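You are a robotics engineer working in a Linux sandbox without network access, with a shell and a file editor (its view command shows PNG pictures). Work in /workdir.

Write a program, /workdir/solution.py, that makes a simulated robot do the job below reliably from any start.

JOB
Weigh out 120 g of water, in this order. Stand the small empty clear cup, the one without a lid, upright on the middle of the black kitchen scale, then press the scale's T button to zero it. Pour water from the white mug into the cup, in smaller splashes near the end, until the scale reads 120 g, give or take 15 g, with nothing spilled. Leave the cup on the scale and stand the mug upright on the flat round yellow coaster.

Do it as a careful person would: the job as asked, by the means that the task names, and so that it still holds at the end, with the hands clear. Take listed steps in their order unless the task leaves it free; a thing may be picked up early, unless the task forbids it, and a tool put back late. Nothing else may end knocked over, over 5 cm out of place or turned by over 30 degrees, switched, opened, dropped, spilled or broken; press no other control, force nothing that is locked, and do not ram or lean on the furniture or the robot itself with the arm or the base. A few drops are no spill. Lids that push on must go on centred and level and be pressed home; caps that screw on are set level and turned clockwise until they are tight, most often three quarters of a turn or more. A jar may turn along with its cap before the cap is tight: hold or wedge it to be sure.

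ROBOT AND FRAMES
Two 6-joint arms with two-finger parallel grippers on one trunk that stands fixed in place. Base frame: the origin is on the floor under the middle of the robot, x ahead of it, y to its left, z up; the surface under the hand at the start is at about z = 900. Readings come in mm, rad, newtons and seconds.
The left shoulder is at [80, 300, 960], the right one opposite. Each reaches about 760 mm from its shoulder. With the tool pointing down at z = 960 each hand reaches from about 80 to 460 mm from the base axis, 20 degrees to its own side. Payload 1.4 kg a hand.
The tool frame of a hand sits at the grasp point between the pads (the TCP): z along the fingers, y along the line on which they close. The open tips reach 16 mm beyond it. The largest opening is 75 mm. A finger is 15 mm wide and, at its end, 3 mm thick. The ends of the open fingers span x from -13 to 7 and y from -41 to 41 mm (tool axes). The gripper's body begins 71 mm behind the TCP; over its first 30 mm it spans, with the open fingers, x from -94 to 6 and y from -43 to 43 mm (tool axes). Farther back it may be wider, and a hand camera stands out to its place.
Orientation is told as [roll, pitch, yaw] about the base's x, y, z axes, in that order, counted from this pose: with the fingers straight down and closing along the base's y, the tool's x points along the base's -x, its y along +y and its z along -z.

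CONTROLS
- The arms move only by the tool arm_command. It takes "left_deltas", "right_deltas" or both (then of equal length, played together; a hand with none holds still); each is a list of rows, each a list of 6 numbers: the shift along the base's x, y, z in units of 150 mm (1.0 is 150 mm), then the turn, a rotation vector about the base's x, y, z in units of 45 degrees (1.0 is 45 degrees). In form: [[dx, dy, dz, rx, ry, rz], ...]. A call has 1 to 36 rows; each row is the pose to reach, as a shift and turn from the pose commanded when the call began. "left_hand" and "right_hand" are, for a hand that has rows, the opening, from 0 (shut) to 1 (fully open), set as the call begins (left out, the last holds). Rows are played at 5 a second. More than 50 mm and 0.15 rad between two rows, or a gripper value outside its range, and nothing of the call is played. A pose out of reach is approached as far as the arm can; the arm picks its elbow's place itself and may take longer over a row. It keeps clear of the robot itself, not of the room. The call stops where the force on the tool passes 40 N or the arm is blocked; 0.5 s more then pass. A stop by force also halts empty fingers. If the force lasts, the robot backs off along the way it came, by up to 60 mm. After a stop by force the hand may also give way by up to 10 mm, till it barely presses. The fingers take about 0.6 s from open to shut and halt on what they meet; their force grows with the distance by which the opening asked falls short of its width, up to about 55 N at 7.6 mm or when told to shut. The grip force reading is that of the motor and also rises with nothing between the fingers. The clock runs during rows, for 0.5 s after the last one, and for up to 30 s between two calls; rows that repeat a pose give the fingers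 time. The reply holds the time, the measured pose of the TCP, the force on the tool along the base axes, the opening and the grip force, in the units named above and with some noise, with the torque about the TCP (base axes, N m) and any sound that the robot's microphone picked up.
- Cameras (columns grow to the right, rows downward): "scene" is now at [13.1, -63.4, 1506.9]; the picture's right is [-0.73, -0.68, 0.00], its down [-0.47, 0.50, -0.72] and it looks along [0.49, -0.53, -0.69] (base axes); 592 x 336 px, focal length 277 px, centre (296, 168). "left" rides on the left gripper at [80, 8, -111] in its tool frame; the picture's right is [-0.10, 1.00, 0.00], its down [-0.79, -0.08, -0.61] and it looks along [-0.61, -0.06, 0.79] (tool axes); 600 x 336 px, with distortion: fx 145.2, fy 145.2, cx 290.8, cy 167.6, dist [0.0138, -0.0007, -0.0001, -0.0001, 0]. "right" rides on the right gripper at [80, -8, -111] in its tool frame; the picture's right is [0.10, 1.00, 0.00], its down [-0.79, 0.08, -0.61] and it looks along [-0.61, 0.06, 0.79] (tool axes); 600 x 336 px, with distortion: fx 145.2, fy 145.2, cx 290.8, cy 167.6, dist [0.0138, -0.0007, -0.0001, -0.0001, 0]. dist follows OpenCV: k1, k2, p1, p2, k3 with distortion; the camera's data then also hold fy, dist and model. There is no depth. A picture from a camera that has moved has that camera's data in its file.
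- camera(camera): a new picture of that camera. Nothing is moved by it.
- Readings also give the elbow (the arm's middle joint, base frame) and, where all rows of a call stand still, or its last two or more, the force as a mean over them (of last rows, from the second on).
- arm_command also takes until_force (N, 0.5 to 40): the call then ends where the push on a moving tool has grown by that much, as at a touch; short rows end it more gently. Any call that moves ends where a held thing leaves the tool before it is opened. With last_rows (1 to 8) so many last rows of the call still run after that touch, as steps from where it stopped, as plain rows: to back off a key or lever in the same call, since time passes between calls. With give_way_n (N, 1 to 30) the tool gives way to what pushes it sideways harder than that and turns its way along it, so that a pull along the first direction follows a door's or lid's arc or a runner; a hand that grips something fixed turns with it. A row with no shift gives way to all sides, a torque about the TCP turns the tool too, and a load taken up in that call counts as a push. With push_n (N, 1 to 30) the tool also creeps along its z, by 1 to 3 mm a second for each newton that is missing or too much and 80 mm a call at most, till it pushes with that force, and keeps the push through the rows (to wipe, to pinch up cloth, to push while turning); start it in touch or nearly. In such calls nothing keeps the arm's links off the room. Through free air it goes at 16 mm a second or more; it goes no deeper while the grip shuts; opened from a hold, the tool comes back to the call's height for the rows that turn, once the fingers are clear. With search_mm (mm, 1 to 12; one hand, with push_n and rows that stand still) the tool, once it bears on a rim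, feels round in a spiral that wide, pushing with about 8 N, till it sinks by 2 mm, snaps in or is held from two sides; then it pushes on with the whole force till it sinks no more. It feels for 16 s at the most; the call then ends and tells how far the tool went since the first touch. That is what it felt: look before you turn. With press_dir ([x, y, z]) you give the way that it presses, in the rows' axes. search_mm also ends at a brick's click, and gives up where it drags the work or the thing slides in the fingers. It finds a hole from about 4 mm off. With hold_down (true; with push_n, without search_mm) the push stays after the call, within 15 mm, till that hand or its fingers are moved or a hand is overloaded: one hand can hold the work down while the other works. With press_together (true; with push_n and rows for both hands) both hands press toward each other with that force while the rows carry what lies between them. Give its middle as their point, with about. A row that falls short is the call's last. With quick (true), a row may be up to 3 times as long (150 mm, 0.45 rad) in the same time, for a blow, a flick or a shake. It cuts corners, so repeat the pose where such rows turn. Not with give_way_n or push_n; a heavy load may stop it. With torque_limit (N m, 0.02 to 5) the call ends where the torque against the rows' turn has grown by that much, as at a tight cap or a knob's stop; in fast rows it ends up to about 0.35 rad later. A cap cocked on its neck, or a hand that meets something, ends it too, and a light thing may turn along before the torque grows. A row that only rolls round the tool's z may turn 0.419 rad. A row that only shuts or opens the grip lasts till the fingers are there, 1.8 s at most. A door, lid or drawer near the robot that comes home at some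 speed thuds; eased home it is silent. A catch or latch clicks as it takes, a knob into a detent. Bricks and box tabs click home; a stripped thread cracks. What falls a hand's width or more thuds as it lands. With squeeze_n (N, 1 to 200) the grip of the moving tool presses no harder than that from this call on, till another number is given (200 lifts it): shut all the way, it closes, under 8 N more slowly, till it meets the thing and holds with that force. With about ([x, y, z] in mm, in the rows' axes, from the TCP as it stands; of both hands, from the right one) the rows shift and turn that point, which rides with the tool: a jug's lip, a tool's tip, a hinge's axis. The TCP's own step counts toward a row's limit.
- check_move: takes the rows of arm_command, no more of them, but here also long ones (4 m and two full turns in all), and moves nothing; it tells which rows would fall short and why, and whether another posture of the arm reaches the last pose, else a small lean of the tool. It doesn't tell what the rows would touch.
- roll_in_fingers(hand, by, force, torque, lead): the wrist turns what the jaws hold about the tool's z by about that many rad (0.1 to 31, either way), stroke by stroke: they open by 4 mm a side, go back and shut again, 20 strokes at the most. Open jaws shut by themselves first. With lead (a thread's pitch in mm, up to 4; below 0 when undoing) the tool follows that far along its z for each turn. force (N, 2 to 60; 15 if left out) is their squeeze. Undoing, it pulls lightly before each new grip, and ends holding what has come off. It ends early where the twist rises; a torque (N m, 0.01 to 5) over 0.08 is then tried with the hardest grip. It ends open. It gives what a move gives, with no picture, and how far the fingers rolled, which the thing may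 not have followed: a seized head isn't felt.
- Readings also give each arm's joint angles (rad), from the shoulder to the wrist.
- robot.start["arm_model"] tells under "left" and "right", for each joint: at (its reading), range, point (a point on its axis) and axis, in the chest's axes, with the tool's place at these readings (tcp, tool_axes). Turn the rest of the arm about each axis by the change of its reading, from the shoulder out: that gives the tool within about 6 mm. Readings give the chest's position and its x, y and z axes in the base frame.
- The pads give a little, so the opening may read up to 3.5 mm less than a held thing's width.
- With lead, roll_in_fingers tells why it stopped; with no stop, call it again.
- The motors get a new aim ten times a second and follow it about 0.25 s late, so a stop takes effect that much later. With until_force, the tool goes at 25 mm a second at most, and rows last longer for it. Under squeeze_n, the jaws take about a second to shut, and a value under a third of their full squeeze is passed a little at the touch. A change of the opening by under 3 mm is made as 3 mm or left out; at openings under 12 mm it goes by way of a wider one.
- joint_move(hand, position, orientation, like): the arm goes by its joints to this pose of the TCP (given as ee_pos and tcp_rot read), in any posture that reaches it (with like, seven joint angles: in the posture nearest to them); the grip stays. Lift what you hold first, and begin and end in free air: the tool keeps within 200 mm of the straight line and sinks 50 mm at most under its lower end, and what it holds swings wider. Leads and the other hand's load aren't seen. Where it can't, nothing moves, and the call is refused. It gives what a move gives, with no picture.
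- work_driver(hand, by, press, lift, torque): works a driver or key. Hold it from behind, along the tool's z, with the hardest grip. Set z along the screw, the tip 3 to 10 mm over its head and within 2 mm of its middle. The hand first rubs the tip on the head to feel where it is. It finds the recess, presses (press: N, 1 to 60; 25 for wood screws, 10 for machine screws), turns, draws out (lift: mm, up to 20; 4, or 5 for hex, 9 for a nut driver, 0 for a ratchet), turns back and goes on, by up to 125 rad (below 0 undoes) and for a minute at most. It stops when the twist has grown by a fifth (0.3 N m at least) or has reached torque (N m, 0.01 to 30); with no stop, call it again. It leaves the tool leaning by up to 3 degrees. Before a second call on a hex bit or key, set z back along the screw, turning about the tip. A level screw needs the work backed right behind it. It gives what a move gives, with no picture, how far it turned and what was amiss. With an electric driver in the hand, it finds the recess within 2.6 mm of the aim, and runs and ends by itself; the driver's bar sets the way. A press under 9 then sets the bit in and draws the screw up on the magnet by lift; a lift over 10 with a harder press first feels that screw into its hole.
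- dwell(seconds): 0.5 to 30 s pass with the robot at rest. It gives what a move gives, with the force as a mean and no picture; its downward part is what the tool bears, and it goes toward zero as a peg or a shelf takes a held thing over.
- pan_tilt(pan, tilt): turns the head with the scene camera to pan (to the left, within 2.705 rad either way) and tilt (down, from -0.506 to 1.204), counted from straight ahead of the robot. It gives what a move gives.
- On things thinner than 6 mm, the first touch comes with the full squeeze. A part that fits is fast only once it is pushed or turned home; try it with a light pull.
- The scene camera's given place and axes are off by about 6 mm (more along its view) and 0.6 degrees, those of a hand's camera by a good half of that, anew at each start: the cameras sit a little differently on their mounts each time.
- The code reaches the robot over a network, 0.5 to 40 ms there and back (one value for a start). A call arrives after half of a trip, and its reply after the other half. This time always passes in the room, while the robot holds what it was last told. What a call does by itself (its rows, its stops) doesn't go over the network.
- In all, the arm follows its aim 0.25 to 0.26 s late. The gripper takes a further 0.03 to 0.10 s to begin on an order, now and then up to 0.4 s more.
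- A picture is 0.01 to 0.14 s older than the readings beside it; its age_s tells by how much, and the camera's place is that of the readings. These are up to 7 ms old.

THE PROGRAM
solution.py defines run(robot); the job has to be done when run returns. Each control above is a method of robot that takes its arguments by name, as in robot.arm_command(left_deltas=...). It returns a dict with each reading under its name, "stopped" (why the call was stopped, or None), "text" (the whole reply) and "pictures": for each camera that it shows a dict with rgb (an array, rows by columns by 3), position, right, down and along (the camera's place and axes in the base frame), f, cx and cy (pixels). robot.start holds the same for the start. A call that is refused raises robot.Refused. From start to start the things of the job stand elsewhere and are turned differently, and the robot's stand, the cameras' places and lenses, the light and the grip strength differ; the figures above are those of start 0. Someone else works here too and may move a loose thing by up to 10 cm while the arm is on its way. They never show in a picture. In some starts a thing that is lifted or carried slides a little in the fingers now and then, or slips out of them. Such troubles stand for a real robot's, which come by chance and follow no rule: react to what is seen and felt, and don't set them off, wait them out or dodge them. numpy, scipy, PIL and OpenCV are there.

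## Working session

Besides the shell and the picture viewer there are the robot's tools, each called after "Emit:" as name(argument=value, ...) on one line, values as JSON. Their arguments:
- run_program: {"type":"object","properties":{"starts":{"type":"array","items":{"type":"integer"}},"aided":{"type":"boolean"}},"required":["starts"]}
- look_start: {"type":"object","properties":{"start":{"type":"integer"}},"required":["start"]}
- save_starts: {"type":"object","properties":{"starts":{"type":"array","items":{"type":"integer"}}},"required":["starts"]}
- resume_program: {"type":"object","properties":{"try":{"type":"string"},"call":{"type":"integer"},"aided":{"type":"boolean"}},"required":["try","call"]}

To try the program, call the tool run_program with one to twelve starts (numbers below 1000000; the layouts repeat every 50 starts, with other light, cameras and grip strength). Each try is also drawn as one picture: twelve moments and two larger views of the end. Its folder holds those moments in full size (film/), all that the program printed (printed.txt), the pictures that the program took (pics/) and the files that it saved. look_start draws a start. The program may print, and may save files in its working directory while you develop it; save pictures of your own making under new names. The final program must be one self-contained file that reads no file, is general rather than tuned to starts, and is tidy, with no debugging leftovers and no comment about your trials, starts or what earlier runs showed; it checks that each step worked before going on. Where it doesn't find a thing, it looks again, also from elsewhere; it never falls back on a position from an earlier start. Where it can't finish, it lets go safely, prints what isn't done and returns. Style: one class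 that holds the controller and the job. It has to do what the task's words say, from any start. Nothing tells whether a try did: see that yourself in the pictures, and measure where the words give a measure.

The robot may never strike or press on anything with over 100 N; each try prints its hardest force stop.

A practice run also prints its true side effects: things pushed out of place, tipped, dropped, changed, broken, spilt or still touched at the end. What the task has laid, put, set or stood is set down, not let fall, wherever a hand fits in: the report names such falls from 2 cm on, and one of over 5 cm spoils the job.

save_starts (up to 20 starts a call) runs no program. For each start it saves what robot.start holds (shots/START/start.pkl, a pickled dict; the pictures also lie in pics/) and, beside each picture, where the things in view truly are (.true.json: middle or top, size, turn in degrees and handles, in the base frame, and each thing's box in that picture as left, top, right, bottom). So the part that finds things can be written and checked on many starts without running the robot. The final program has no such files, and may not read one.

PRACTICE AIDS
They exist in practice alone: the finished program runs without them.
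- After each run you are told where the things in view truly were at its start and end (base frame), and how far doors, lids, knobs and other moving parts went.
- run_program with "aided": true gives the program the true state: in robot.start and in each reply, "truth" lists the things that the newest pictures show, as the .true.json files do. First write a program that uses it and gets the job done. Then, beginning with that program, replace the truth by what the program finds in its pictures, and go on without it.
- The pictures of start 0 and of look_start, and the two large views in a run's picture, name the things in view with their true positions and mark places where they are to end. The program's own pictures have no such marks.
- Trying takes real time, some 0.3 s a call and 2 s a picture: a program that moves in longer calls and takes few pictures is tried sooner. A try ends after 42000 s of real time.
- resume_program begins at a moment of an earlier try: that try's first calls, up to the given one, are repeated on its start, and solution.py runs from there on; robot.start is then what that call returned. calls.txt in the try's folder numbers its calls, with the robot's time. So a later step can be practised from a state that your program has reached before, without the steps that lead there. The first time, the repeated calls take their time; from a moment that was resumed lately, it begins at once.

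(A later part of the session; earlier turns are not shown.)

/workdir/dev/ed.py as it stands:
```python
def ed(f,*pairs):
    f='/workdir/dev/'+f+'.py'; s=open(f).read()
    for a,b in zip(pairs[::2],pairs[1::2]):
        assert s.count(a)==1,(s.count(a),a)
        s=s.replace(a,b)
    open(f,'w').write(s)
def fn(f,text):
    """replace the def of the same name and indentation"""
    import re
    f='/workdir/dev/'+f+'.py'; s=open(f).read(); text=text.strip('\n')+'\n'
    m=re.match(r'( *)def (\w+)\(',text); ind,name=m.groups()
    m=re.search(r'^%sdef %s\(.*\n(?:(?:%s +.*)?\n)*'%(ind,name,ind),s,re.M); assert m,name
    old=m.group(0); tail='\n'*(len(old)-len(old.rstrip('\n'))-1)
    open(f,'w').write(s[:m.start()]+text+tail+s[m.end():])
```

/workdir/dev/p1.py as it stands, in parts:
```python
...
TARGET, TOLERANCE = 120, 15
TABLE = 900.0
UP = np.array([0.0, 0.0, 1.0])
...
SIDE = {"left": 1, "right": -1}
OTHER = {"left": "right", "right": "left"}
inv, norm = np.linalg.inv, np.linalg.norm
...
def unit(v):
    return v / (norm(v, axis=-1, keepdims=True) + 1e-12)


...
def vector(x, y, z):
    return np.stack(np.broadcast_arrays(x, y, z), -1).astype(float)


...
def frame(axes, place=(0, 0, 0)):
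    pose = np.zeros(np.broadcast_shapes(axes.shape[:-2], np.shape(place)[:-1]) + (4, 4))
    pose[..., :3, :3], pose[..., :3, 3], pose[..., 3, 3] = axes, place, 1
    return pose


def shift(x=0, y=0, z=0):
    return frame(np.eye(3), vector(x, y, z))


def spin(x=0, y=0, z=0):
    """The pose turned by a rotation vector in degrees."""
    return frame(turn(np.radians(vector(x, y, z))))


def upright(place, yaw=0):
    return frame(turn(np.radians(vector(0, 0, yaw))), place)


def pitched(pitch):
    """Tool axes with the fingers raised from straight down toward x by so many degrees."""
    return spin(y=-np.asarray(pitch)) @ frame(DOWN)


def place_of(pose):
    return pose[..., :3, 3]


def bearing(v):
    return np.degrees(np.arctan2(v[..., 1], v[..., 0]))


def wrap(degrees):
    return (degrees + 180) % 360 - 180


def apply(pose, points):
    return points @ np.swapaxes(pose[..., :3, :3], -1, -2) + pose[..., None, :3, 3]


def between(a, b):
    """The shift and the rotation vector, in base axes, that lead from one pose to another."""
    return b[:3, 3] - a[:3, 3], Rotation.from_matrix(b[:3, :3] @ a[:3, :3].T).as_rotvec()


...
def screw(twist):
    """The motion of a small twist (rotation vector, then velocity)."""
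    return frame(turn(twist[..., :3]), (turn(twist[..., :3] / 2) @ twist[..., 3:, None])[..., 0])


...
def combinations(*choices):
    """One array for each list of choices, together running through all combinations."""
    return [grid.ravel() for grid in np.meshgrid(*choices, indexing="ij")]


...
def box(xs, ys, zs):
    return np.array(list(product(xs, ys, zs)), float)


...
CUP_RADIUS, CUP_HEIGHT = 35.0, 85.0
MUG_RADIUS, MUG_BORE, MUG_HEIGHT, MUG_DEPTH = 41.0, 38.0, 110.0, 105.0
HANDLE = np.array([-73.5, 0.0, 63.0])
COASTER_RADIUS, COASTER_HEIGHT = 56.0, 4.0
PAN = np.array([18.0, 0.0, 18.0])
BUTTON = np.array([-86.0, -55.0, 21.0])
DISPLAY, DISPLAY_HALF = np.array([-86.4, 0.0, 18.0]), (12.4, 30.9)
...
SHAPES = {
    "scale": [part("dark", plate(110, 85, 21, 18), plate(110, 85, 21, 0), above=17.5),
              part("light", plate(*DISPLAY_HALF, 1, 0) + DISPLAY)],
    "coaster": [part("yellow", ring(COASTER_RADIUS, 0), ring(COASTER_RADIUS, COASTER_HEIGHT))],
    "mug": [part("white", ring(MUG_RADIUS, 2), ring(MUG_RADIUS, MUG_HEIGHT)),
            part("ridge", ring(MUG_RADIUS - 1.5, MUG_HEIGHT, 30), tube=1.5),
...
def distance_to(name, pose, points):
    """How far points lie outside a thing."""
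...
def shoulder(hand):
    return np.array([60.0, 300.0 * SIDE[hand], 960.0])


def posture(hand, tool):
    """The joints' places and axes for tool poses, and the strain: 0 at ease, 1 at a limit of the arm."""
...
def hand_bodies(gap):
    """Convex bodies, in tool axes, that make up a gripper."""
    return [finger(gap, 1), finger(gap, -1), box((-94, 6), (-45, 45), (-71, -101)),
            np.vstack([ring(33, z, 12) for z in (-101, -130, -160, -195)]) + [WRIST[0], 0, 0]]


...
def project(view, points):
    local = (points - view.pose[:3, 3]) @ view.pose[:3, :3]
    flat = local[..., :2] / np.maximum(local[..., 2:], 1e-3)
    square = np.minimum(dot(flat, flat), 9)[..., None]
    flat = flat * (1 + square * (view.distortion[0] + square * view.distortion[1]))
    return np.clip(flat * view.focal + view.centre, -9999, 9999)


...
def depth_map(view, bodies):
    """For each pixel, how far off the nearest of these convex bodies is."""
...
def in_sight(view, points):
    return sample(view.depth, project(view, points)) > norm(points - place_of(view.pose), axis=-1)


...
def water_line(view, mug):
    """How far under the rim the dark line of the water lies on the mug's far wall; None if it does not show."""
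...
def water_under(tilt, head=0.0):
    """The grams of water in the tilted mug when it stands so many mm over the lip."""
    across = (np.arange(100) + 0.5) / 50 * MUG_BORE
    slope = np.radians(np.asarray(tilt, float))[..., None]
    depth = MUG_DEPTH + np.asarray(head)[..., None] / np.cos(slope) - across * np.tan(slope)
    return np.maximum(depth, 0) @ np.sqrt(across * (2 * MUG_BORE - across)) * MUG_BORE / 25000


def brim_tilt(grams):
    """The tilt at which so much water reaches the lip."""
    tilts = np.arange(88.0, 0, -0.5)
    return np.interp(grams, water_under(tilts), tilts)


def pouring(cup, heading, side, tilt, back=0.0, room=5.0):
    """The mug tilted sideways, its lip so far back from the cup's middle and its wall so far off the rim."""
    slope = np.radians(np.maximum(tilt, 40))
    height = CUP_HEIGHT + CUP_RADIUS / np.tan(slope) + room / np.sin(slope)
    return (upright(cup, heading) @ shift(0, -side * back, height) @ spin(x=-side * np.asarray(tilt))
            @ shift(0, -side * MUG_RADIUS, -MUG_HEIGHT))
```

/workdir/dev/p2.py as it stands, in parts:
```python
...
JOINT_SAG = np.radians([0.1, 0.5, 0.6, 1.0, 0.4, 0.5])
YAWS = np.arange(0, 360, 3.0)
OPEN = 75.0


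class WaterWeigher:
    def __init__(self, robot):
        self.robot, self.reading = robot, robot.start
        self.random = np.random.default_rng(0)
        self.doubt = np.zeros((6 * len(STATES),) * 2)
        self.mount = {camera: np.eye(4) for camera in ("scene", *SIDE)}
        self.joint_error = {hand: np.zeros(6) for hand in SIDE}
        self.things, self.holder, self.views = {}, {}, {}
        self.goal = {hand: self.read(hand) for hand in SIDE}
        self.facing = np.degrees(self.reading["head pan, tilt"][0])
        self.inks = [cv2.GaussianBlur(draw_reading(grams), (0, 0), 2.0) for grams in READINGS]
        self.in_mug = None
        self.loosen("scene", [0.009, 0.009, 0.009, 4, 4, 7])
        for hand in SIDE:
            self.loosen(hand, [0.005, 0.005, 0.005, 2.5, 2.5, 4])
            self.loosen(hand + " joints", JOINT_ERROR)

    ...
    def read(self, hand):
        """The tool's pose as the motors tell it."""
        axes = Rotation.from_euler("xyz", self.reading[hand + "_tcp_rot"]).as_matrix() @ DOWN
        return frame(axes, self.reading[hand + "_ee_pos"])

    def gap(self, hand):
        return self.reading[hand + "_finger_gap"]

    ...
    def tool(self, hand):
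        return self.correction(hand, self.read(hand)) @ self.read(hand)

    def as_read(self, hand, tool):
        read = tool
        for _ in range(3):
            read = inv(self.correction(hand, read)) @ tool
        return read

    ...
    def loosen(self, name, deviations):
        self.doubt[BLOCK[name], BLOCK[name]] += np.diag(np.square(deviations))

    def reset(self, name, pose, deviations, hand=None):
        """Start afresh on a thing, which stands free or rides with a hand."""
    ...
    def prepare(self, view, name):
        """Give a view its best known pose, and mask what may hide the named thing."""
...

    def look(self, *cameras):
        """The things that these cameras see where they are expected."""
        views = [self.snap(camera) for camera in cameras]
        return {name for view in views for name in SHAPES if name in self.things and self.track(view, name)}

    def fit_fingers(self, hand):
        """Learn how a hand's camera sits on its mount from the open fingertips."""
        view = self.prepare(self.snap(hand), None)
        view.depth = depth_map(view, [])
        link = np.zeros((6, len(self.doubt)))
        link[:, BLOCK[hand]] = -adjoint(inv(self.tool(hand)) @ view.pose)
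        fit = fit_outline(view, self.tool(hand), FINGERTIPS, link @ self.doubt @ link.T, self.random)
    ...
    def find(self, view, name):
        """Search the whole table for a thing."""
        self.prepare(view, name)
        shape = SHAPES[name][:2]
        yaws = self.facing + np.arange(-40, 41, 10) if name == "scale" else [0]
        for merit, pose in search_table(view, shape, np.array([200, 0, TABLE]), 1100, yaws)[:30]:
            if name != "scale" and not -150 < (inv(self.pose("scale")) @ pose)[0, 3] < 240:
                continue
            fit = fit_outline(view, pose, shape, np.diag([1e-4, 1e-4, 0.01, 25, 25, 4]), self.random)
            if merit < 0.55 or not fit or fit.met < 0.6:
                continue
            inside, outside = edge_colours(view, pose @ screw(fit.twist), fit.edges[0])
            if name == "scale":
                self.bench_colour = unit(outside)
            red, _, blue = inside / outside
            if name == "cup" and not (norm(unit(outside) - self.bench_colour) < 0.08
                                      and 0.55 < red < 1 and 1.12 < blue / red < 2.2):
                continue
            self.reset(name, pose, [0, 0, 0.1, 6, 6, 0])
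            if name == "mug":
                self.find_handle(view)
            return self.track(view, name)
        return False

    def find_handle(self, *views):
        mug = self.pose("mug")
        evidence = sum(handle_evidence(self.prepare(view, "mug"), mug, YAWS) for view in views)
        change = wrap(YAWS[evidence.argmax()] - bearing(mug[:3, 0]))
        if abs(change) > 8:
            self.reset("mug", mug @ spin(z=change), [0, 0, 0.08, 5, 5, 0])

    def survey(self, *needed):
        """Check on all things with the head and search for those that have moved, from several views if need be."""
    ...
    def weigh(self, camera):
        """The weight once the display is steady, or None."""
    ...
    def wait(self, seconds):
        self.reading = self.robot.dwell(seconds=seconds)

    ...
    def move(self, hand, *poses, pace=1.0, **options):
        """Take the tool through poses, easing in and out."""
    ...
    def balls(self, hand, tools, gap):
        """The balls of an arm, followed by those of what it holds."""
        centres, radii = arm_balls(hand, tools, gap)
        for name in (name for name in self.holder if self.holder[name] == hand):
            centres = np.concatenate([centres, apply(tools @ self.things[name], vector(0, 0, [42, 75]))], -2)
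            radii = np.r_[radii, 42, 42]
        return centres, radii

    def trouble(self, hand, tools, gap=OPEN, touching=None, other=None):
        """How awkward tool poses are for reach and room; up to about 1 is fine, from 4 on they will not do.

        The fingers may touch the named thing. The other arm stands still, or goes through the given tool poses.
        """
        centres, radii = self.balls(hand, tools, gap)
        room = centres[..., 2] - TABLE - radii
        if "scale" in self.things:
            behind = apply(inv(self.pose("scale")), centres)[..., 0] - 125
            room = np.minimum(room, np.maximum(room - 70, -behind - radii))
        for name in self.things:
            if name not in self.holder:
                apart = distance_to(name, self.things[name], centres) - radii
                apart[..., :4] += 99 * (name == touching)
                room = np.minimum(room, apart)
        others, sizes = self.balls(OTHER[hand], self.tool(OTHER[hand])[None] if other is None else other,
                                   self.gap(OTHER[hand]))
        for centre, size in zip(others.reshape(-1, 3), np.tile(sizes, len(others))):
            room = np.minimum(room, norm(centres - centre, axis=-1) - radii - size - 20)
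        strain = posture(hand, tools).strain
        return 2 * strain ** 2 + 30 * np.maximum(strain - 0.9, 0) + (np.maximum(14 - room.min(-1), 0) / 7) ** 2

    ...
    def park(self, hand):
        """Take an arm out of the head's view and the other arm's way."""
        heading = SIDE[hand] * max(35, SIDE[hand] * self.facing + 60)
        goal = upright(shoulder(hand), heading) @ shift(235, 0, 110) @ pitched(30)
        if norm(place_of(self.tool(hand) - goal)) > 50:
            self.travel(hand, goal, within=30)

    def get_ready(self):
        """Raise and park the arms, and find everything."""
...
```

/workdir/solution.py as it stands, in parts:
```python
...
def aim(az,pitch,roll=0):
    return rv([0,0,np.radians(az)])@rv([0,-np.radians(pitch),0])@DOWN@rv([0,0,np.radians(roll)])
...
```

```bash
cd /workdir; ./py - <<'E'
from ed import *
fn('p2','''
    def look(self, *cameras):
        """For each thing: True if a camera sees it where expected, else False if one should have, else None."""
        seen = dict.fromkeys(SHAPES)
        for view in [self.snap(camera) for camera in cameras]:
            for name in SHAPES:
                result = self.track(view, name)
                if result is not None:
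                    seen[name] = seen[name] or result
        return seen
''')
ed('p2','''            if merit < 0.55 or not fit or fit.met < 0.6:
                continue
''','''            if merit < 0.55 or not fit or len(fit.edges) < len(shape) or min(fit.share, fit.hits.mean()) < 0.6:
                continue
''','touching=None, other=None):','touching=None, carrying=None, other=None):',
'''        The fingers may touch the named thing. The other arm stands still, or goes through the given tool poses.''',
'''        The fingers may be touching one thing, and one that is carried is out of the way. The other arm stands
        still, or goes through the given tool poses.''',
'''            if name not in self.holder:
                apart''','''            if name not in self.holder and name != carrying:
                apart''',
'''        centres, radii = self.balls(hand, tools, gap)
        room''','''        centres, radii = (arm_balls if carrying else self.balls)(hand, tools, gap)
        room''',
'self.things, self.holder, self.views = {}, {}, {}','self.things, self.holder, self.picked_at, self.views = {}, {}, {}, {}',
'self.in_mug = None','self.in_mug = self.bench_colour = None',
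'OPEN = 75.0\n','OPEN = 75.0\nCARRY_HEIGHT = 34.0\nWEIR = 0.63  # grams a second that run over the lip for each square mm of head\n')
ed('p1','''def between(a, b):''','''def backed(tool, back, up):
    """A tool pose drawn back level and raised."""
    return frame(tool[..., :3, :3], place_of(tool) - back * unit(tool[..., :3, 2] * [1, 1, 0]) + up * UP)


def between(a, b):''')
E
cat > dev/p3.py <<'E'

    # ------------------------------------------------------------ picking and placing

    def headings(self, hand, place):
        return bearing(place - shoulder(hand)) + np.arange(-72, 73, 4)

    def visit_trouble(self, hand, tools, gap, **options):
        """The trouble of coming to tool poses, working there and lifting off."""
        return np.max([self.trouble(hand, backed(tools, back, up), gap, **options)
                       for back, up in ((0, 0), (0, 18), (55, 25))], 0)

    def pick(self, name, hand, aim, stages, gap, width, squeeze):
        """Close in on a thing by stages (back, up), looking at each, and grip it; aim gives the pose to grip in."""
        for index, stage in enumerate(stages):
            pose = backed(aim(), *stage)
            if index:
                arrived = self.move(hand, pose, pace=0.6) and self.settle(hand, pose, 3)
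            else:
                arrived = self.travel(hand, pose, squeeze_n=200, **{hand + "_hand": gap / OPEN})
            seen = arrived and self.look("scene", hand)[name]
            if seen and name == "mug" and not index:
                self.find_handle(self.views["scene"], self.views[hand])
            if not seen or self.trouble(hand, aim(), gap, touching=name) > 12:
                self.move(hand, backed(self.tool(hand), 30, 30))
                return False
        self.settle(hand, backed(aim(), *stages[-1]))
        if self.move(hand, aim(), pace=0.3) and self.settle(hand, aim(), 2):
            self.grip(hand, 0, squeeze, rows=7)
            if abs(self.gap(hand) - width) < 3 + width / 10 and self.gap(hand) > 1:
                self.picked_at[name] = self.pose(name)
                self.reset(name, self.pose(name), [0.02, 0.03, 0.04, 3, 2.5, 1.5], hand)
                return True
            self.grip(hand, gap, rows=4)
        self.move(hand, backed(self.tool(hand), *stages[-1]), backed(self.tool(hand), *stages[0]), pace=0.5)
        return False

    def holds(self, name):
        """Whether a thing is still in the fingers. If it is not, the hand opens and draws away."""
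        hand = self.holder[name]
        if self.gap(hand) > (45 if name == "cup" else 1):
            return True
        self.let_go(name)
        return False

    def tool_for(self, name, pose):
        return pose @ inv(self.things[name])

    def lift(self, name, height):
        hand = self.holder[name]
        raised = backed(self.tool(hand), 0, height)
        self.move(hand, raised, pace=0.3)
        self.settle(hand, raised, 3)
        self.loosen(hand + " joints", JOINT_SAG * (name == "mug"))
        return self.review(name) is not None

    def review(self, name):
        """Look how a held thing sits, for it may have slid. Gives what look gives, or None if it is gone."""
        hand = self.holder[name]
        if not self.holds(name):
            return None
        self.loosen(name, [0.005, 0.04, 0.005, 2, 0.5, 3])
        return self.look(hand, "scene", OTHER[hand])

    def set_down(self, name, spot, support=None, gap=OPEN, way_out=(55, 25)):
        """Stand a held thing at a pose, which is told in the axes of its support if it has one."""
        hand = self.holder[name]

        def tool_at(height):
            return self.tool_for(name, shift(z=height) @ (self.pose(support) @ spot if support else spot))

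        for _ in range(4):
            arrived = self.travel(hand, tool_at(16), pace=0.45)
            seen = self.review(name)
            if seen is None:
                return False
            if arrived and seen.get(support) is not False:
                self.settle(hand, tool_at(8), 2)
                self.move(hand, tool_at(-1), pace=0.15)
                self.settle(hand, tool_at(-1), 3.5)
                self.let_go(name, gap, way_out)
                return True
            if support:
                self.travel(hand, self.tool_for(name, shift(z=CARRY_HEIGHT) @ self.picked_at[name]), pace=0.45)
                self.survey(support)
        raise RuntimeError(f"cannot set the {name} down")

    def let_go(self, name, gap=OPEN, way_out=(55, 25)):
        hand, pose = self.holder[name], self.pose(name)
        floor = TABLE
        for support, top in (("scale", PAN[2]), ("coaster", COASTER_HEIGHT)):
            if distance_to(support, self.pose(support), vector(*pose[:2, 3], [TABLE + 1]))[0] == 0:
                floor = TABLE + top
        self.grip(hand, gap, rows=5)
        self.reset(name, upright((*pose[:2, 3], floor), bearing(pose[:3, 0])), [0, 0, 0.08, 5, 5, 0])
        self.loosen(hand + " joints", JOINT_SAG * (name == "mug"))
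        self.move(hand, backed(self.tool(hand), *way_out), pace=0.4)
        self.move(hand, backed(self.tool(hand), 25, 35))

    def stands_on(self, name, support, middle, within):
        offset = place_of(inv(self.pose(support)) @ self.pose(name)) - middle
        return name not in self.holder and norm(offset[:2]) < within

    # ------------------------------------------------------------ the cup and the T button

    def plan_cup(self):
        """The hand, its grip on the cup, and the cup's pose on the scale when the tool heads along its x."""
        cup, scale, plans = place_of(self.pose("cup")), self.pose("scale"), []
        pan = apply(scale, PAN[None])[0]
        for hand, (pitch, height), short in product(SIDE, ((52, 48), (57, 48), (63, 56), (69, 64), (74, 72)), (0, 8, 16)):
            grip = shift(z=height) @ pitched(pitch)
            picks = upright(cup, self.headings(hand, cup)) @ grip
            spots = upright(pan - short * unit((pan - shoulder(hand)) * [1, 1, 0]), self.headings(hand, pan))
            askew = np.linspace(-1.5, 1.5, len(picks)) ** 2
            there = self.visit_trouble(hand, picks, OPEN, touching="cup") + askew
            here = self.visit_trouble(hand, spots @ grip, OPEN, carrying="cup") + askew
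            plans.append((there.min() + here.min() + short / 4 + pitch / 30, hand,
                          shift(*-cup) @ picks[there.argmin()], inv(scale) @ spots[here.argmin()]))
        return min(plans, key=lambda plan: plan[0])[1:]

    def stand_cup(self):
        for _ in range(6):
            if self.stands_on("cup", "scale", PAN, 24):
                return
            hand, grip, spot = self.plan_cup()
            self.things["cup"] = upright(place_of(self.pose("cup")), bearing(grip[:3, 2]))
            self.reset("cup", self.pose("cup"), [0, 0, 0, 6, 6, 0])
            self.look("scene")
            if (self.pick("cup", hand, lambda: shift(*place_of(self.pose("cup"))) @ grip,
                          ((90, 110), (62, 30)), OPEN, 2 * CUP_RADIUS - 3, 8) and self.lift("cup", CARRY_HEIGHT)):
                self.set_down("cup", spot, "scale")
            self.park(hand)
            self.survey("scale", "cup")
        raise RuntimeError("cannot get the cup onto the scale")

    def plan_press(self):
        """The hand, and its pose in the scale's axes with the shut fingertips on the T button."""
        scale, plans = self.pose("scale"), []
        button = apply(scale, BUTTON[None])[0]
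        for hand in SIDE:
            heading, pitch = combinations(self.headings(hand, button)[9:-9], np.arange(20, 53, 4))
            tools = upright(button, heading) @ pitched(pitch) @ shift(-2, 0, -15)
            cost = (self.visit_trouble(hand, tools, 0, touching="scale") + pitch / 20
                    + ((heading - heading.mean()) / 30) ** 2)
            plans.append((cost.min(), hand, inv(scale) @ tools[cost.argmin()]))
        return min(plans, key=lambda plan: plan[0])[1:]

    def tare(self):
        for depth in (9, 13, 18, 24, 30, 36):
            hand, press = self.plan_press()
            self.travel(hand, backed(self.pose("scale") @ press, 20, 50), squeeze_n=200, **{hand + "_hand": 0.0})
            for height in (18, 7):
                seen = self.look("scene", hand)["scale"]
                if not seen:
                    break
                self.settle(hand, shift(z=height) @ self.pose("scale") @ press)
            if seen:
                self.move(hand, shift(z=-depth) @ self.pose("scale") @ press, pace=0.15)
                self.move(hand, shift(z=15) @ self.pose("scale") @ press, backed(self.pose("scale") @ press, 15, 60))
                self.wait(2.5)
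                if 0 in (self.shown(hand), self.shown("scene")):
                    return self.park(hand)
            self.park(hand)
            self.survey("scale", "cup")
            if seen and self.shown("scene") == 0:
                return
            self.stand_cup()
        raise RuntimeError("the scale does not show 0 g")

    # ------------------------------------------------------------ the mug

    def plan_pour(self, hand, grip):
        """The trouble of pouring with this grip on the mug, and the best heading for it."""
        cup = place_of(self.pose("cup"))
        headings = self.headings(hand, cup)
        cost = np.max([self.trouble(hand, pouring(cup, headings, -SIDE[hand], tilt) @ grip, 12, carrying="mug")
                       for tilt in (45, 72)], 0) + np.linspace(-2, 2, len(headings)) ** 2
        return cost.min(), headings[cost.argmin()]

    def plan_coaster(self, hand, grip):
        """The trouble of setting the mug on the coaster with this grip, and its best pose in the coaster's axes."""
        coaster = self.pose("coaster")
        middle = place_of(coaster) + COASTER_HEIGHT * UP
        heading, short = combinations(self.headings(hand, middle), (0, 5, 10))
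        spots = upright(middle - short[:, None] * unit((middle - shoulder(hand)) * [1, 1, 0]), heading)
        cost = (self.visit_trouble(hand, spots @ grip, 45, carrying="mug") + short / 4
                + ((heading - heading.mean()) / 50) ** 2)
        return cost.min(), inv(coaster) @ spots[cost.argmin()]

    def plan_handle(self):
        """The hand and its grip on the handle that suit the pouring and the coaster best."""
        plans = []
        for hand, (pitch, raised) in product(SIDE, ((60, 0), (65, 3), (70, 8), (74, 12))):
            grip = shift(*HANDLE + raised * UP) @ pitched(pitch)
            plans.append((self.plan_pour(hand, grip)[0] + self.plan_coaster(hand, grip)[0] + pitch / 20, hand, grip))
        return min(plans, key=lambda plan: plan[0])[1:]

    def handle_trouble(self, hand, grip, yaws):
        """The trouble of taking the handle, were the mug turned to these yaws where it stands."""
        place = place_of(self.pose("mug"))
        askew = wrap(yaws - bearing(place - shoulder(hand)))
        return np.minimum(self.visit_trouble(hand, upright(place, yaws) @ grip, 50, carrying="mug"), 5) + (askew / 50) ** 2

    def turn_mug(self, hand, handle_grip):
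        """Pinch the mug's rim at one side and turn it where it stands, to bring the handle within reach."""
        mug, plans = self.pose("mug"), []
        place, yaw = place_of(mug), bearing(mug[:3, 0])
        headings = self.headings(hand, place)
        turns = headings[None] - headings[:, None]
        after = np.interp((yaw + turns) % 360, YAWS, self.handle_trouble(hand, handle_grip, YAWS))
        for side, pitch in product((1, -1), (25, 35, 45, 52)):
            grips = upright(0 * UP, headings) @ shift(4, side * (MUG_BORE + 1), MUG_HEIGHT - 7) @ pitched(pitch)
            cost = np.max([self.trouble(hand, shift(*place + up * UP) @ grips, 30, carrying="mug") for up in (0, 35)], 0)
            on_handle = np.maximum(60 - abs(wrap(headings + side * 90 - yaw - 180)), 0) / 5
            total = (cost + on_handle)[:, None] + cost + after + pitch / 40
            first, last = np.unravel_index(total.argmin(), total.shape)
            plans.append((total.min(), grips[first], turns[first, last]))
        _, grip, angle = min(plans, key=lambda plan: plan[0])
        if (self.pick("mug", hand, lambda: shift(*place_of(self.pose("mug"))) @ grip, ((45, 75), (4, 34)), 30, 3, 40)
                and self.lift("mug", 16)):
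            self.set_down("mug", self.picked_at["mug"] @ spin(z=angle), gap=26, way_out=(3, 38))

    def take_mug(self):
        """Get hold of the mug's handle."""
        for _ in range(8):
            self.survey("scale", "cup", "mug", "coaster")
            if self.in_mug is None:
                drop = water_line(self.prepare(self.snap("scene"), "mug"), self.pose("mug"))
                self.in_mug = water_under(0, -drop) if drop else None
            hand, grip = self.plan_handle()
            costs = self.handle_trouble(hand, grip, bearing(self.pose("mug")[:3, 0]) + YAWS)
            if costs[0] > costs.min() + 2:
                self.turn_mug(hand, grip)
            elif self.pick("mug", hand, lambda: self.pose("mug") @ grip, ((75, 105), (42, 22)), 50, 10.5, 200):
                return hand
            self.park(hand)
        raise RuntimeError("cannot get hold of the mug")

    def watch(self, hand, others):
        """Bring a hand's camera to where it sees the display, the cup and the lip, clear of the other tool's poses."""
        lens = self.snap(hand)
        lens.pose = inv(self.read(hand)) @ lens.told
        lens.depth = cv2.erode(depth_map(lens, hand_bodies(0)), np.ones((17, 17), np.uint8), borderValue=0)
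        scale = self.pose("scale")
        x, y, z, heading, pitch, roll = self.random.uniform((-260, -260, 100, -70, 5, -45),
                                                            (-40, 260, 230, 70, 60, 45), (30000, 6)).T
        eyes = apply(scale, vector(x, y, z))
        tools = (upright(eyes, heading + bearing(eyes - shoulder(hand))) @ pitched(pitch) @ spin(z=roll)
                 @ shift(*-place_of(lens.pose)))
        targets = np.vstack([apply(scale, DISPLAY + box((-12, 12), (-31, 31), (0,))),
                             apply(self.pose("cup"), box((-25, 25), (0,), (0, 85, 125, 165)))])
        local = apply(inv(tools), targets)
        pixels = project(lens, local)
        area = abs(np.linalg.det(pixels[:, 1:3] - pixels[:, :1]))
        slant = unit(eyes - targets[:4].mean(0))[:, 2]
        cost = (~in_sight(lens, local) @ np.r_[[10] * 4, [0.4] * 8] + np.maximum(34 - np.sqrt(area), 0) / 2.5
                + 10 * np.maximum(0.6 - slant, 0) + 3 * (norm(place_of(tools - self.tool(hand)), axis=1) < 50))
        few = np.argsort(cost + 2 * posture(hand, tools).strain ** 2)[:4000]
        cost = cost[few] + self.trouble(hand, tools[few], 40, other=others) + self.trouble(
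            hand, backed(tools[few], -15, -20), 40, other=others[-1:])
        self.travel(hand, tools[few[cost.argmin()]], within=8, squeeze_n=200, **{hand + "_hand": 0.0})
        self.look(hand)

    def read_weight(self, watcher, others):
        for _ in range(3):
            grams = self.weigh(watcher)
            if grams is not None:
                return grams
            self.watch(watcher, others)
        raise RuntimeError("cannot read the scale")

    def outflow(self, held, tilts):
        """The grams that leave a mug holding so much while it goes through tilts, a row each."""
        left = np.array(held, float)
        for before, after in zip(tilts, tilts[1:]):
            for part_way in (0.125, 0.375, 0.625, 0.875):
                tilt = before + part_way * (after - before)
                head = np.maximum(left - water_under(tilt), 0) / (water_under(tilt, 4) - water_under(tilt)) * 4
                left = left - 0.05 * WEIR * head ** 2
        return held - left

    def plan_splash(self, grams):
        """Tilts, a row each, that pour so much in one brisk splash, since a slow trickle runs down the wall."""
        brim, rows = brim_tilt(self.in_mug), max(1, round(grams / 5))
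        peaks = brim + np.arange(1, 25, 0.1)
        start = np.minimum(peaks, brim + 6)
        tilts = np.array([0 * peaks + brim - 4, 0.3 * start + 0.7 * (brim - 4), *np.linspace(start, peaks, rows + 1),
                          peaks - 7, 0 * peaks + brim_tilt(self.in_mug - grams) - 5])
        return tilts[:, abs(self.outflow(self.in_mug, tilts) - grams).argmin()]

    def pour(self):
        hand = self.take_mug()
        watcher, side = OTHER[hand], -SIDE[hand]
        heading = self.plan_pour(hand, inv(self.things["mug"]))[1]
        self.in_mug = self.in_mug or water_under(0, -25)

        def tool_at(tilt, back=0.0, room=5.0):
            return self.tool_for("mug", pouring(place_of(self.pose("cup")), heading, side, tilt, back, room))

        others = np.array([self.tool(hand), tool_at(0, 70, 10), tool_at(45), tool_at(72)])
        self.watch(watcher, others)
        if not self.lift("mug", CARRY_HEIGHT):
            raise RuntimeError("the mug slipped")
        self.travel(hand, tool_at(0, 70, 10), pace=0.4)
        self.review("mug")
        tilt = brim_tilt(self.in_mug) - 12
        self.move(hand, *tool_at(np.linspace(0, tilt, 6), np.linspace(70, 10, 6), 12), pace=0.5)
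        self.settle(hand, tool_at(tilt, 10, 12), 3)
        grams = self.read_weight(watcher, others)
        for _ in range(12):
            if grams >= TARGET - 7:
                break
            self.review("mug")
            self.settle(hand, tool_at(tilt))
            tilts = self.plan_splash(max(0.65 * (TARGET - grams), min(TARGET - grams, 14)))
            self.splash(hand, tool_at, tilts)
            tilt, before = tilts[-1], grams
            self.wait(1.0)
            grams = self.read_weight(watcher, others)
            amounts = self.in_mug + np.arange(-40, 60)
            held = amounts[(abs(self.outflow(amounts, tilts) - (grams - before)) + 0.02 * abs(amounts - self.in_mug)).argmin()]
            self.in_mug = held - (grams - before)
        self.move(hand, *tool_at(np.linspace(tilt, 0, 6), np.linspace(0, 70, 6), 10), pace=0.5)

    def splash(self, hand, tool_at, tilts):
        self.move(hand, tool_at(tilts[0]), pace=0.3)
        self.play(hand, [self.as_read(hand, tool) for tool in tool_at(tilts[1:])])

    def stand_mug(self):
        for _ in range(4):
            hand = self.holder.get("mug") or self.take_mug()
            if self.pose("mug")[2, 3] > TABLE + 20 or self.lift("mug", CARRY_HEIGHT):
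                self.set_down("mug", self.plan_coaster(hand, inv(self.things["mug"]))[1], "coaster", 50)
            self.park(hand)
            self.park(OTHER[hand])
            self.survey("mug")
            if self.stands_on("mug", "coaster", 0, 18):
                return
        raise RuntimeError("cannot get the mug onto the coaster")

    def run(self):
        self.get_ready()
        self.stand_cup()
        self.tare()
        self.pour()
        self.stand_mug()


def run(robot):
    WaterWeigher(robot).run()
E
cat > dev/wrap.py <<'E'

# ================= DEV WRAPPER =================
import pickle, traceback, time, sys
np.set_printoptions(precision=1,suppress=True,linewidth=220)
TN=dict(scale='kitchen scale',coaster='round coaster',mug='plastic mug',cup='rinsing cup')
_fit=fit_outline; LAST={}
def fit_outline(v,pose,shape,doubt,r):
    f=_fit(v,pose,shape,doubt,r); LAST['f']=f,pose; return f
class Proxy:
    def __init__(s,r): s.r=r; s.start=r.start; s.Refused=r.Refused; s.n=0; s.truth={}; s.fresh={}; s.t=0
    def __getattr__(s,k):
        def f(**kw):
            rep=getattr(s.r,k)(**kw); s.n+=1; s.t=rep.get('time_s',s.t)
            for t in rep.get('truth') or []: s.truth[t['name']]=t; s.fresh[t['name']]=s.t
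            if k=='camera': s.rgb=rep['pictures'][kw['camera']]['rgb']
            if rep.get('stopped'): print('!!STOP',s.n,rep['stopped'])
            return rep
        return f
class Dev(WaterWeigher):
    def log(s,*a): print('%3d %5.1f'%(s.robot.n,s.robot.t),*a)
    def snap(s,c):
        v=super().snap(c); v.n=s.robot.n; v.im=cv2.resize(np.ascontiguousarray(s.robot.rgb[:,:,::-1]),None,fx=2,fy=2,interpolation=cv2.INTER_CUBIC); v.txt=''; return v
    def draw(s,v,ok):
        f,p=LAST['f']
        if f:
            uv=project(v,apply(p@screw(f.twist),np.vstack([e.points for e in f.edges])))
            for q,h in zip(uv*2+.5,f.hits): cv2.circle(v.im,tuple(int(x) for x in q*16),18,((255,0,0) if ok else (255,255,0)) if h else (0,0,255),-1,cv2.LINE_AA,4)
        cv2.imwrite('o%03d_%s.jpg'%(v.n,v.camera),v.im if v.camera=='scene' else v.im[::-1,::-1],[cv2.IMWRITE_JPEG_QUALITY,80])
    def track(s,v,n):
        ok=super().track(v,n); f,p=LAST['f']; s.draw(v,ok)
        if f: v.txt+=' %s%s%d/%d'%(n[:2],{True:'+',False:'-',None:'?'}[ok],f.met*100,f.surprise)
        return ok
    def fit_fingers(s,h):
        super().fit_fingers(h); s.draw(s.views[h],True); s.log('mount',h,place_of(s.mount[h]),LAST['f'][0] and round(LAST['f'][0].hits.mean(),2))
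    def errs(s):
        T=s.robot.truth; out=''
        if 'kitchen scale' not in T or 'scale' not in s.things: return out
        off=np.array(T['kitchen scale']['centre'])-place_of(s.pose('scale'))-[0,0,9]
        for n,c in (('cup',(0,0,42.5)),('mug',(-19.5,0,55))):
            if n in s.things and s.robot.fresh.get(TN[n])==s.robot.t:
                P=s.pose(n); out+=' %s%s'%(n,np.round(apply(P,np.array([c]))[0]+off-T[TN[n]]['centre']).astype(int))
                if n in s.holder: out+=' tilt %.1f/%d'%(np.degrees(np.arccos(min(1,P[2,2]))),T[TN[n]]['tilt'])
                if n=='mug' and P[2,2]>.95: out+=' yaw%+d'%wrap(bearing(P[:3,0])-180-T[TN[n]]['yaw'])
        return out
    def look(s,*c):
        r=super().look(*c); s.log('  look',' |'.join(k[0].upper()+s.views[k].txt for k in c),'  E',s.errs()); return r
    def settle(s,h,p,within=1.5):
        n=s.robot.n; r=super().settle(h,p,within); a,b=between(s.tool(h),p)
        if not r or max(norm(a),100*norm(b))>within: s.log('  settle',r,h,s.robot.n-n,a,np.degrees(b))
        return r
    def play(s,h,reads,**o):
        r=super().play(h,reads,**o)
        if not r: a,b=between(s.read(h),reads[-1]); s.log('!!short',h,a,np.degrees(b),s.reading['text'][:150])
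        return r
    def travel(s,h,g,*a,**k):
        s.log(' travel',h,place_of(g).round(),'az %d pitch %d strain %.2f'%(bearing(g[:3,2]),np.degrees(np.arccos(-g[2,2])),posture(h,g).strain))
        return super().travel(h,g,*a,**k)
    def let_go(s,n,*a,**k):
        t=s.robot.truth.get(TN[n]); s.log('let_go',n,t and (t['centre'],t['tilt'],t['foot_top_z']),s.reading[s.holder[n]+'_ft_force'])
        return super().let_go(n,*a,**k)
    def shown(s,c):
        r=super().shown(c); s.log('  shown',c,r); return r
def _traced(name):
    def f(s,*a,**k):
        r=getattr(WaterWeigher,name)(s,*a,**k)
        s.log(name,[x for x in a if isinstance(x,(str,int,float))],'->',r,{'survey':lambda:s.views['scene'].txt+s.errs(),'pick':lambda:'gap %.1f'%s.gap(a[1])+s.errs(),'plan_splash':lambda:'in_mug %.0f'%s.in_mug,'find':lambda:r and place_of(s.pose(a[1]))}.get(name,str)()); return r
    setattr(Dev,name,f)
for _n in 'survey find pick set_down tare turn_mug plan_splash read_weight'.split(): _traced(_n)
#VARIANT
def run(robot):
    t=time.process_time(); w=Dev(Proxy(robot))
    try: w.run(); w.log('END')
    except Exception: print('!!EXC',traceback.format_exc()[-700:])
    print('cpu %.0f'%(time.process_time()-t),{h:np.degrees(e) for h,e in w.joint_error.items()}); print('\n'*2500)
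E
cat > dev/dry.py <<'E'
def _dry(s,hand,tool_at,tilts,*a): s.dry=True
Dev.splash=_dry
_rw=Dev.read_weight
Dev.read_weight=lambda s,*a:_rw(s,*a)+120*hasattr(s,'dry')
E
cat > build <<'E'
#!/bin/bash
# ./build final | ./build dev | ./build VARIANT
cd /workdir; cat dev/p1.py dev/p2.py dev/p3.py > solution.py
[ "$1" = final ] || { if [ -f dev/$1.py ]; then sed "/^#VARIANT/r dev/$1.py" dev/wrap.py; else cat dev/wrap.py; fi >> solution.py; }
python3 -c "import solution" && wc -l solution.py; rm -rf __pycache__
E
chmod +x build; ./build dry
```

```text
1284 solution.py
```

Emit:
run_program(starts=[4,9], aided=true)

```text
start 4: the program ran to its end; ended at 318 s after 221 calls; force stops 0; side effects: none; picture: runs/011_start4/film.png
truly, at the start (base frame, mm): rinsing cup middle [536.0, 277.0, 943.0], turned 95.0 degrees; kitchen scale pan top [548.0, 90.0, 918.0], turned -90.0 degrees; kitchen scale tare button middle [444.0, 35.0, 919.0], slid to -0.0 (shut 0.0, open 2.0); plastic mug middle [474.0, -205.0, 955.0], turned 173.0 degrees; round coaster middle [644.0, -86.0, 902.0], turned -80.0 degrees; kitchen scale middle [530.0, 90.0, 909.0], turned -90.0 degrees; gear bearing middle [660.0, -300.0, 907.0], turned -90.0 degrees; sorting tray middle [687.0, -430.0, 917.0], turned -90.0 degrees; sponge middle [700.0, 390.0, 916.0]; chick figurine middle [672.0, 480.0, 920.0], turned -60.0 degrees; sanding block middle [720.0, 280.0, 915.0], turned -2.0 degrees; fox figurine middle [667.0, 529.0, 925.0], turned -100.0 degrees; plastic scraper middle [725.0, 212.0, 906.0], turned -90.0 degrees
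truly, at the end (base frame, mm): rinsing cup middle [550.0, 89.0, 961.0], turned 75.0 degrees; kitchen scale pan top [548.0, 90.0, 918.0], turned -90.0 degrees; kitchen scale tare button middle [444.0, 35.0, 919.0], slid to -0.0 (shut 0.0, open 2.0); plastic mug middle [628.0, -94.0, 959.0], turned -160.0 degrees; round coaster middle [644.0, -86.0, 902.0], turned -81.0 degrees
truly, parts that move: kitchen scale tare button slides from 0 (shut) to 2 (open) mm: -0 at the start, -0 to 2 on the way, -0 at the end; dryer heat dial turns from -45 (shut) to 45 (open) degrees: -45 at the start, -45 to -45 on the way, -45 at the end; green gear turns from 0 (shut) to 360 (open) degrees: -0 at the start, -0 to -0 on the way, -0 at the end; green gear turns from 0 (shut) to 360 (open) degrees: -0 at the start, -0 to -0 on the way, -0 at the end; green gear turns from 0 (shut) to 360 (open) degrees: -0 at the start, -0 to -0 on the way, -0 at the end; green sun gear turns from 0 (shut) to 360 (open) degrees: 0 at the start, 0 to 0 on the way, 0 at the end; green gear turns from 0 (shut) to 360 (open) degrees: -0 at the start, -0 to -0 on the way, -0 at the end; dryer start button slides from 0 (shut) to 2 (open) mm: -0 at the start, -0 to -0 on the way, -0 at the end

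start 9: the program ran to its end; ended at 206 s after 100 calls; force stops 0; side effects: none; picture: runs/011_start9/film.png
truly, at the start (base frame, mm): rinsing cup middle [561.0, 281.0, 943.0], turned -50.0 degrees; kitchen scale pan top [548.0, 90.0, 918.0], turned -90.0 degrees; kitchen scale tare button middle [444.0, 35.0, 919.0], slid to -0.0 (shut 0.0, open 2.0); plastic mug middle [539.0, -245.0, 955.0], turned -48.0 degrees; round coaster middle [533.0, -93.0, 902.0], turned -79.0 degrees; kitchen scale middle [530.0, 90.0, 909.0], turned -90.0 degrees; gear bearing middle [660.0, -300.0, 907.0], turned -90.0 degrees; sorting tray middle [687.0, -430.0, 917.0], turned -90.0 degrees; sponge middle [700.0, 390.0, 916.0]; chick figurine middle [672.0, 480.0, 920.0], turned -60.0 degrees; sanding block middle [720.0, 280.0, 915.0], turned -2.0 degrees; fox figurine middle [667.0, 529.0, 925.0], turned -100.0 degrees; plastic scraper middle [725.0, 212.0, 906.0], turned -90.0 degrees
truly, at the end (base frame, mm): rinsing cup middle [550.0, 88.0, 961.0], turned -72.0 degrees; kitchen scale pan top [548.0, 90.0, 918.0], turned -90.0 degrees; kitchen scale tare button middle [444.0, 35.0, 919.0], slid to -0.0 (shut 0.0, open 2.0); plastic mug middle [539.0, -245.0, 955.0], turned -48.0 degrees; round coaster middle [533.0, -93.0, 902.0], turned -79.0 degrees
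truly, parts that move: kitchen scale tare button slides from 0 (shut) to 2 (open) mm: -0 at the start, -0 to 2 on the way, -0 at the end; dryer heat dial turns from -45 (shut) to 45 (open) degrees: -45 at the start, -45 to -45 on the way, -45 at the end; green sun gear turns from 0 (shut) to 360 (open) degrees: 0 at the start, 0 to 0 on the way, 0 at the end; dryer start button slides from 0 (shut) to 2 (open) mm: -0 at the start, -0 to -0 on the way, -0 at the end; dryer power switch slides from 0 (shut) to 9 (open) mm: 0 at the start, 0 to 0 on the way, 0 at the end; dryer lid turns from 0 (shut) to 100 (open) degrees: -0 at the start, -0 to -0 on the way, -0 at the end
```

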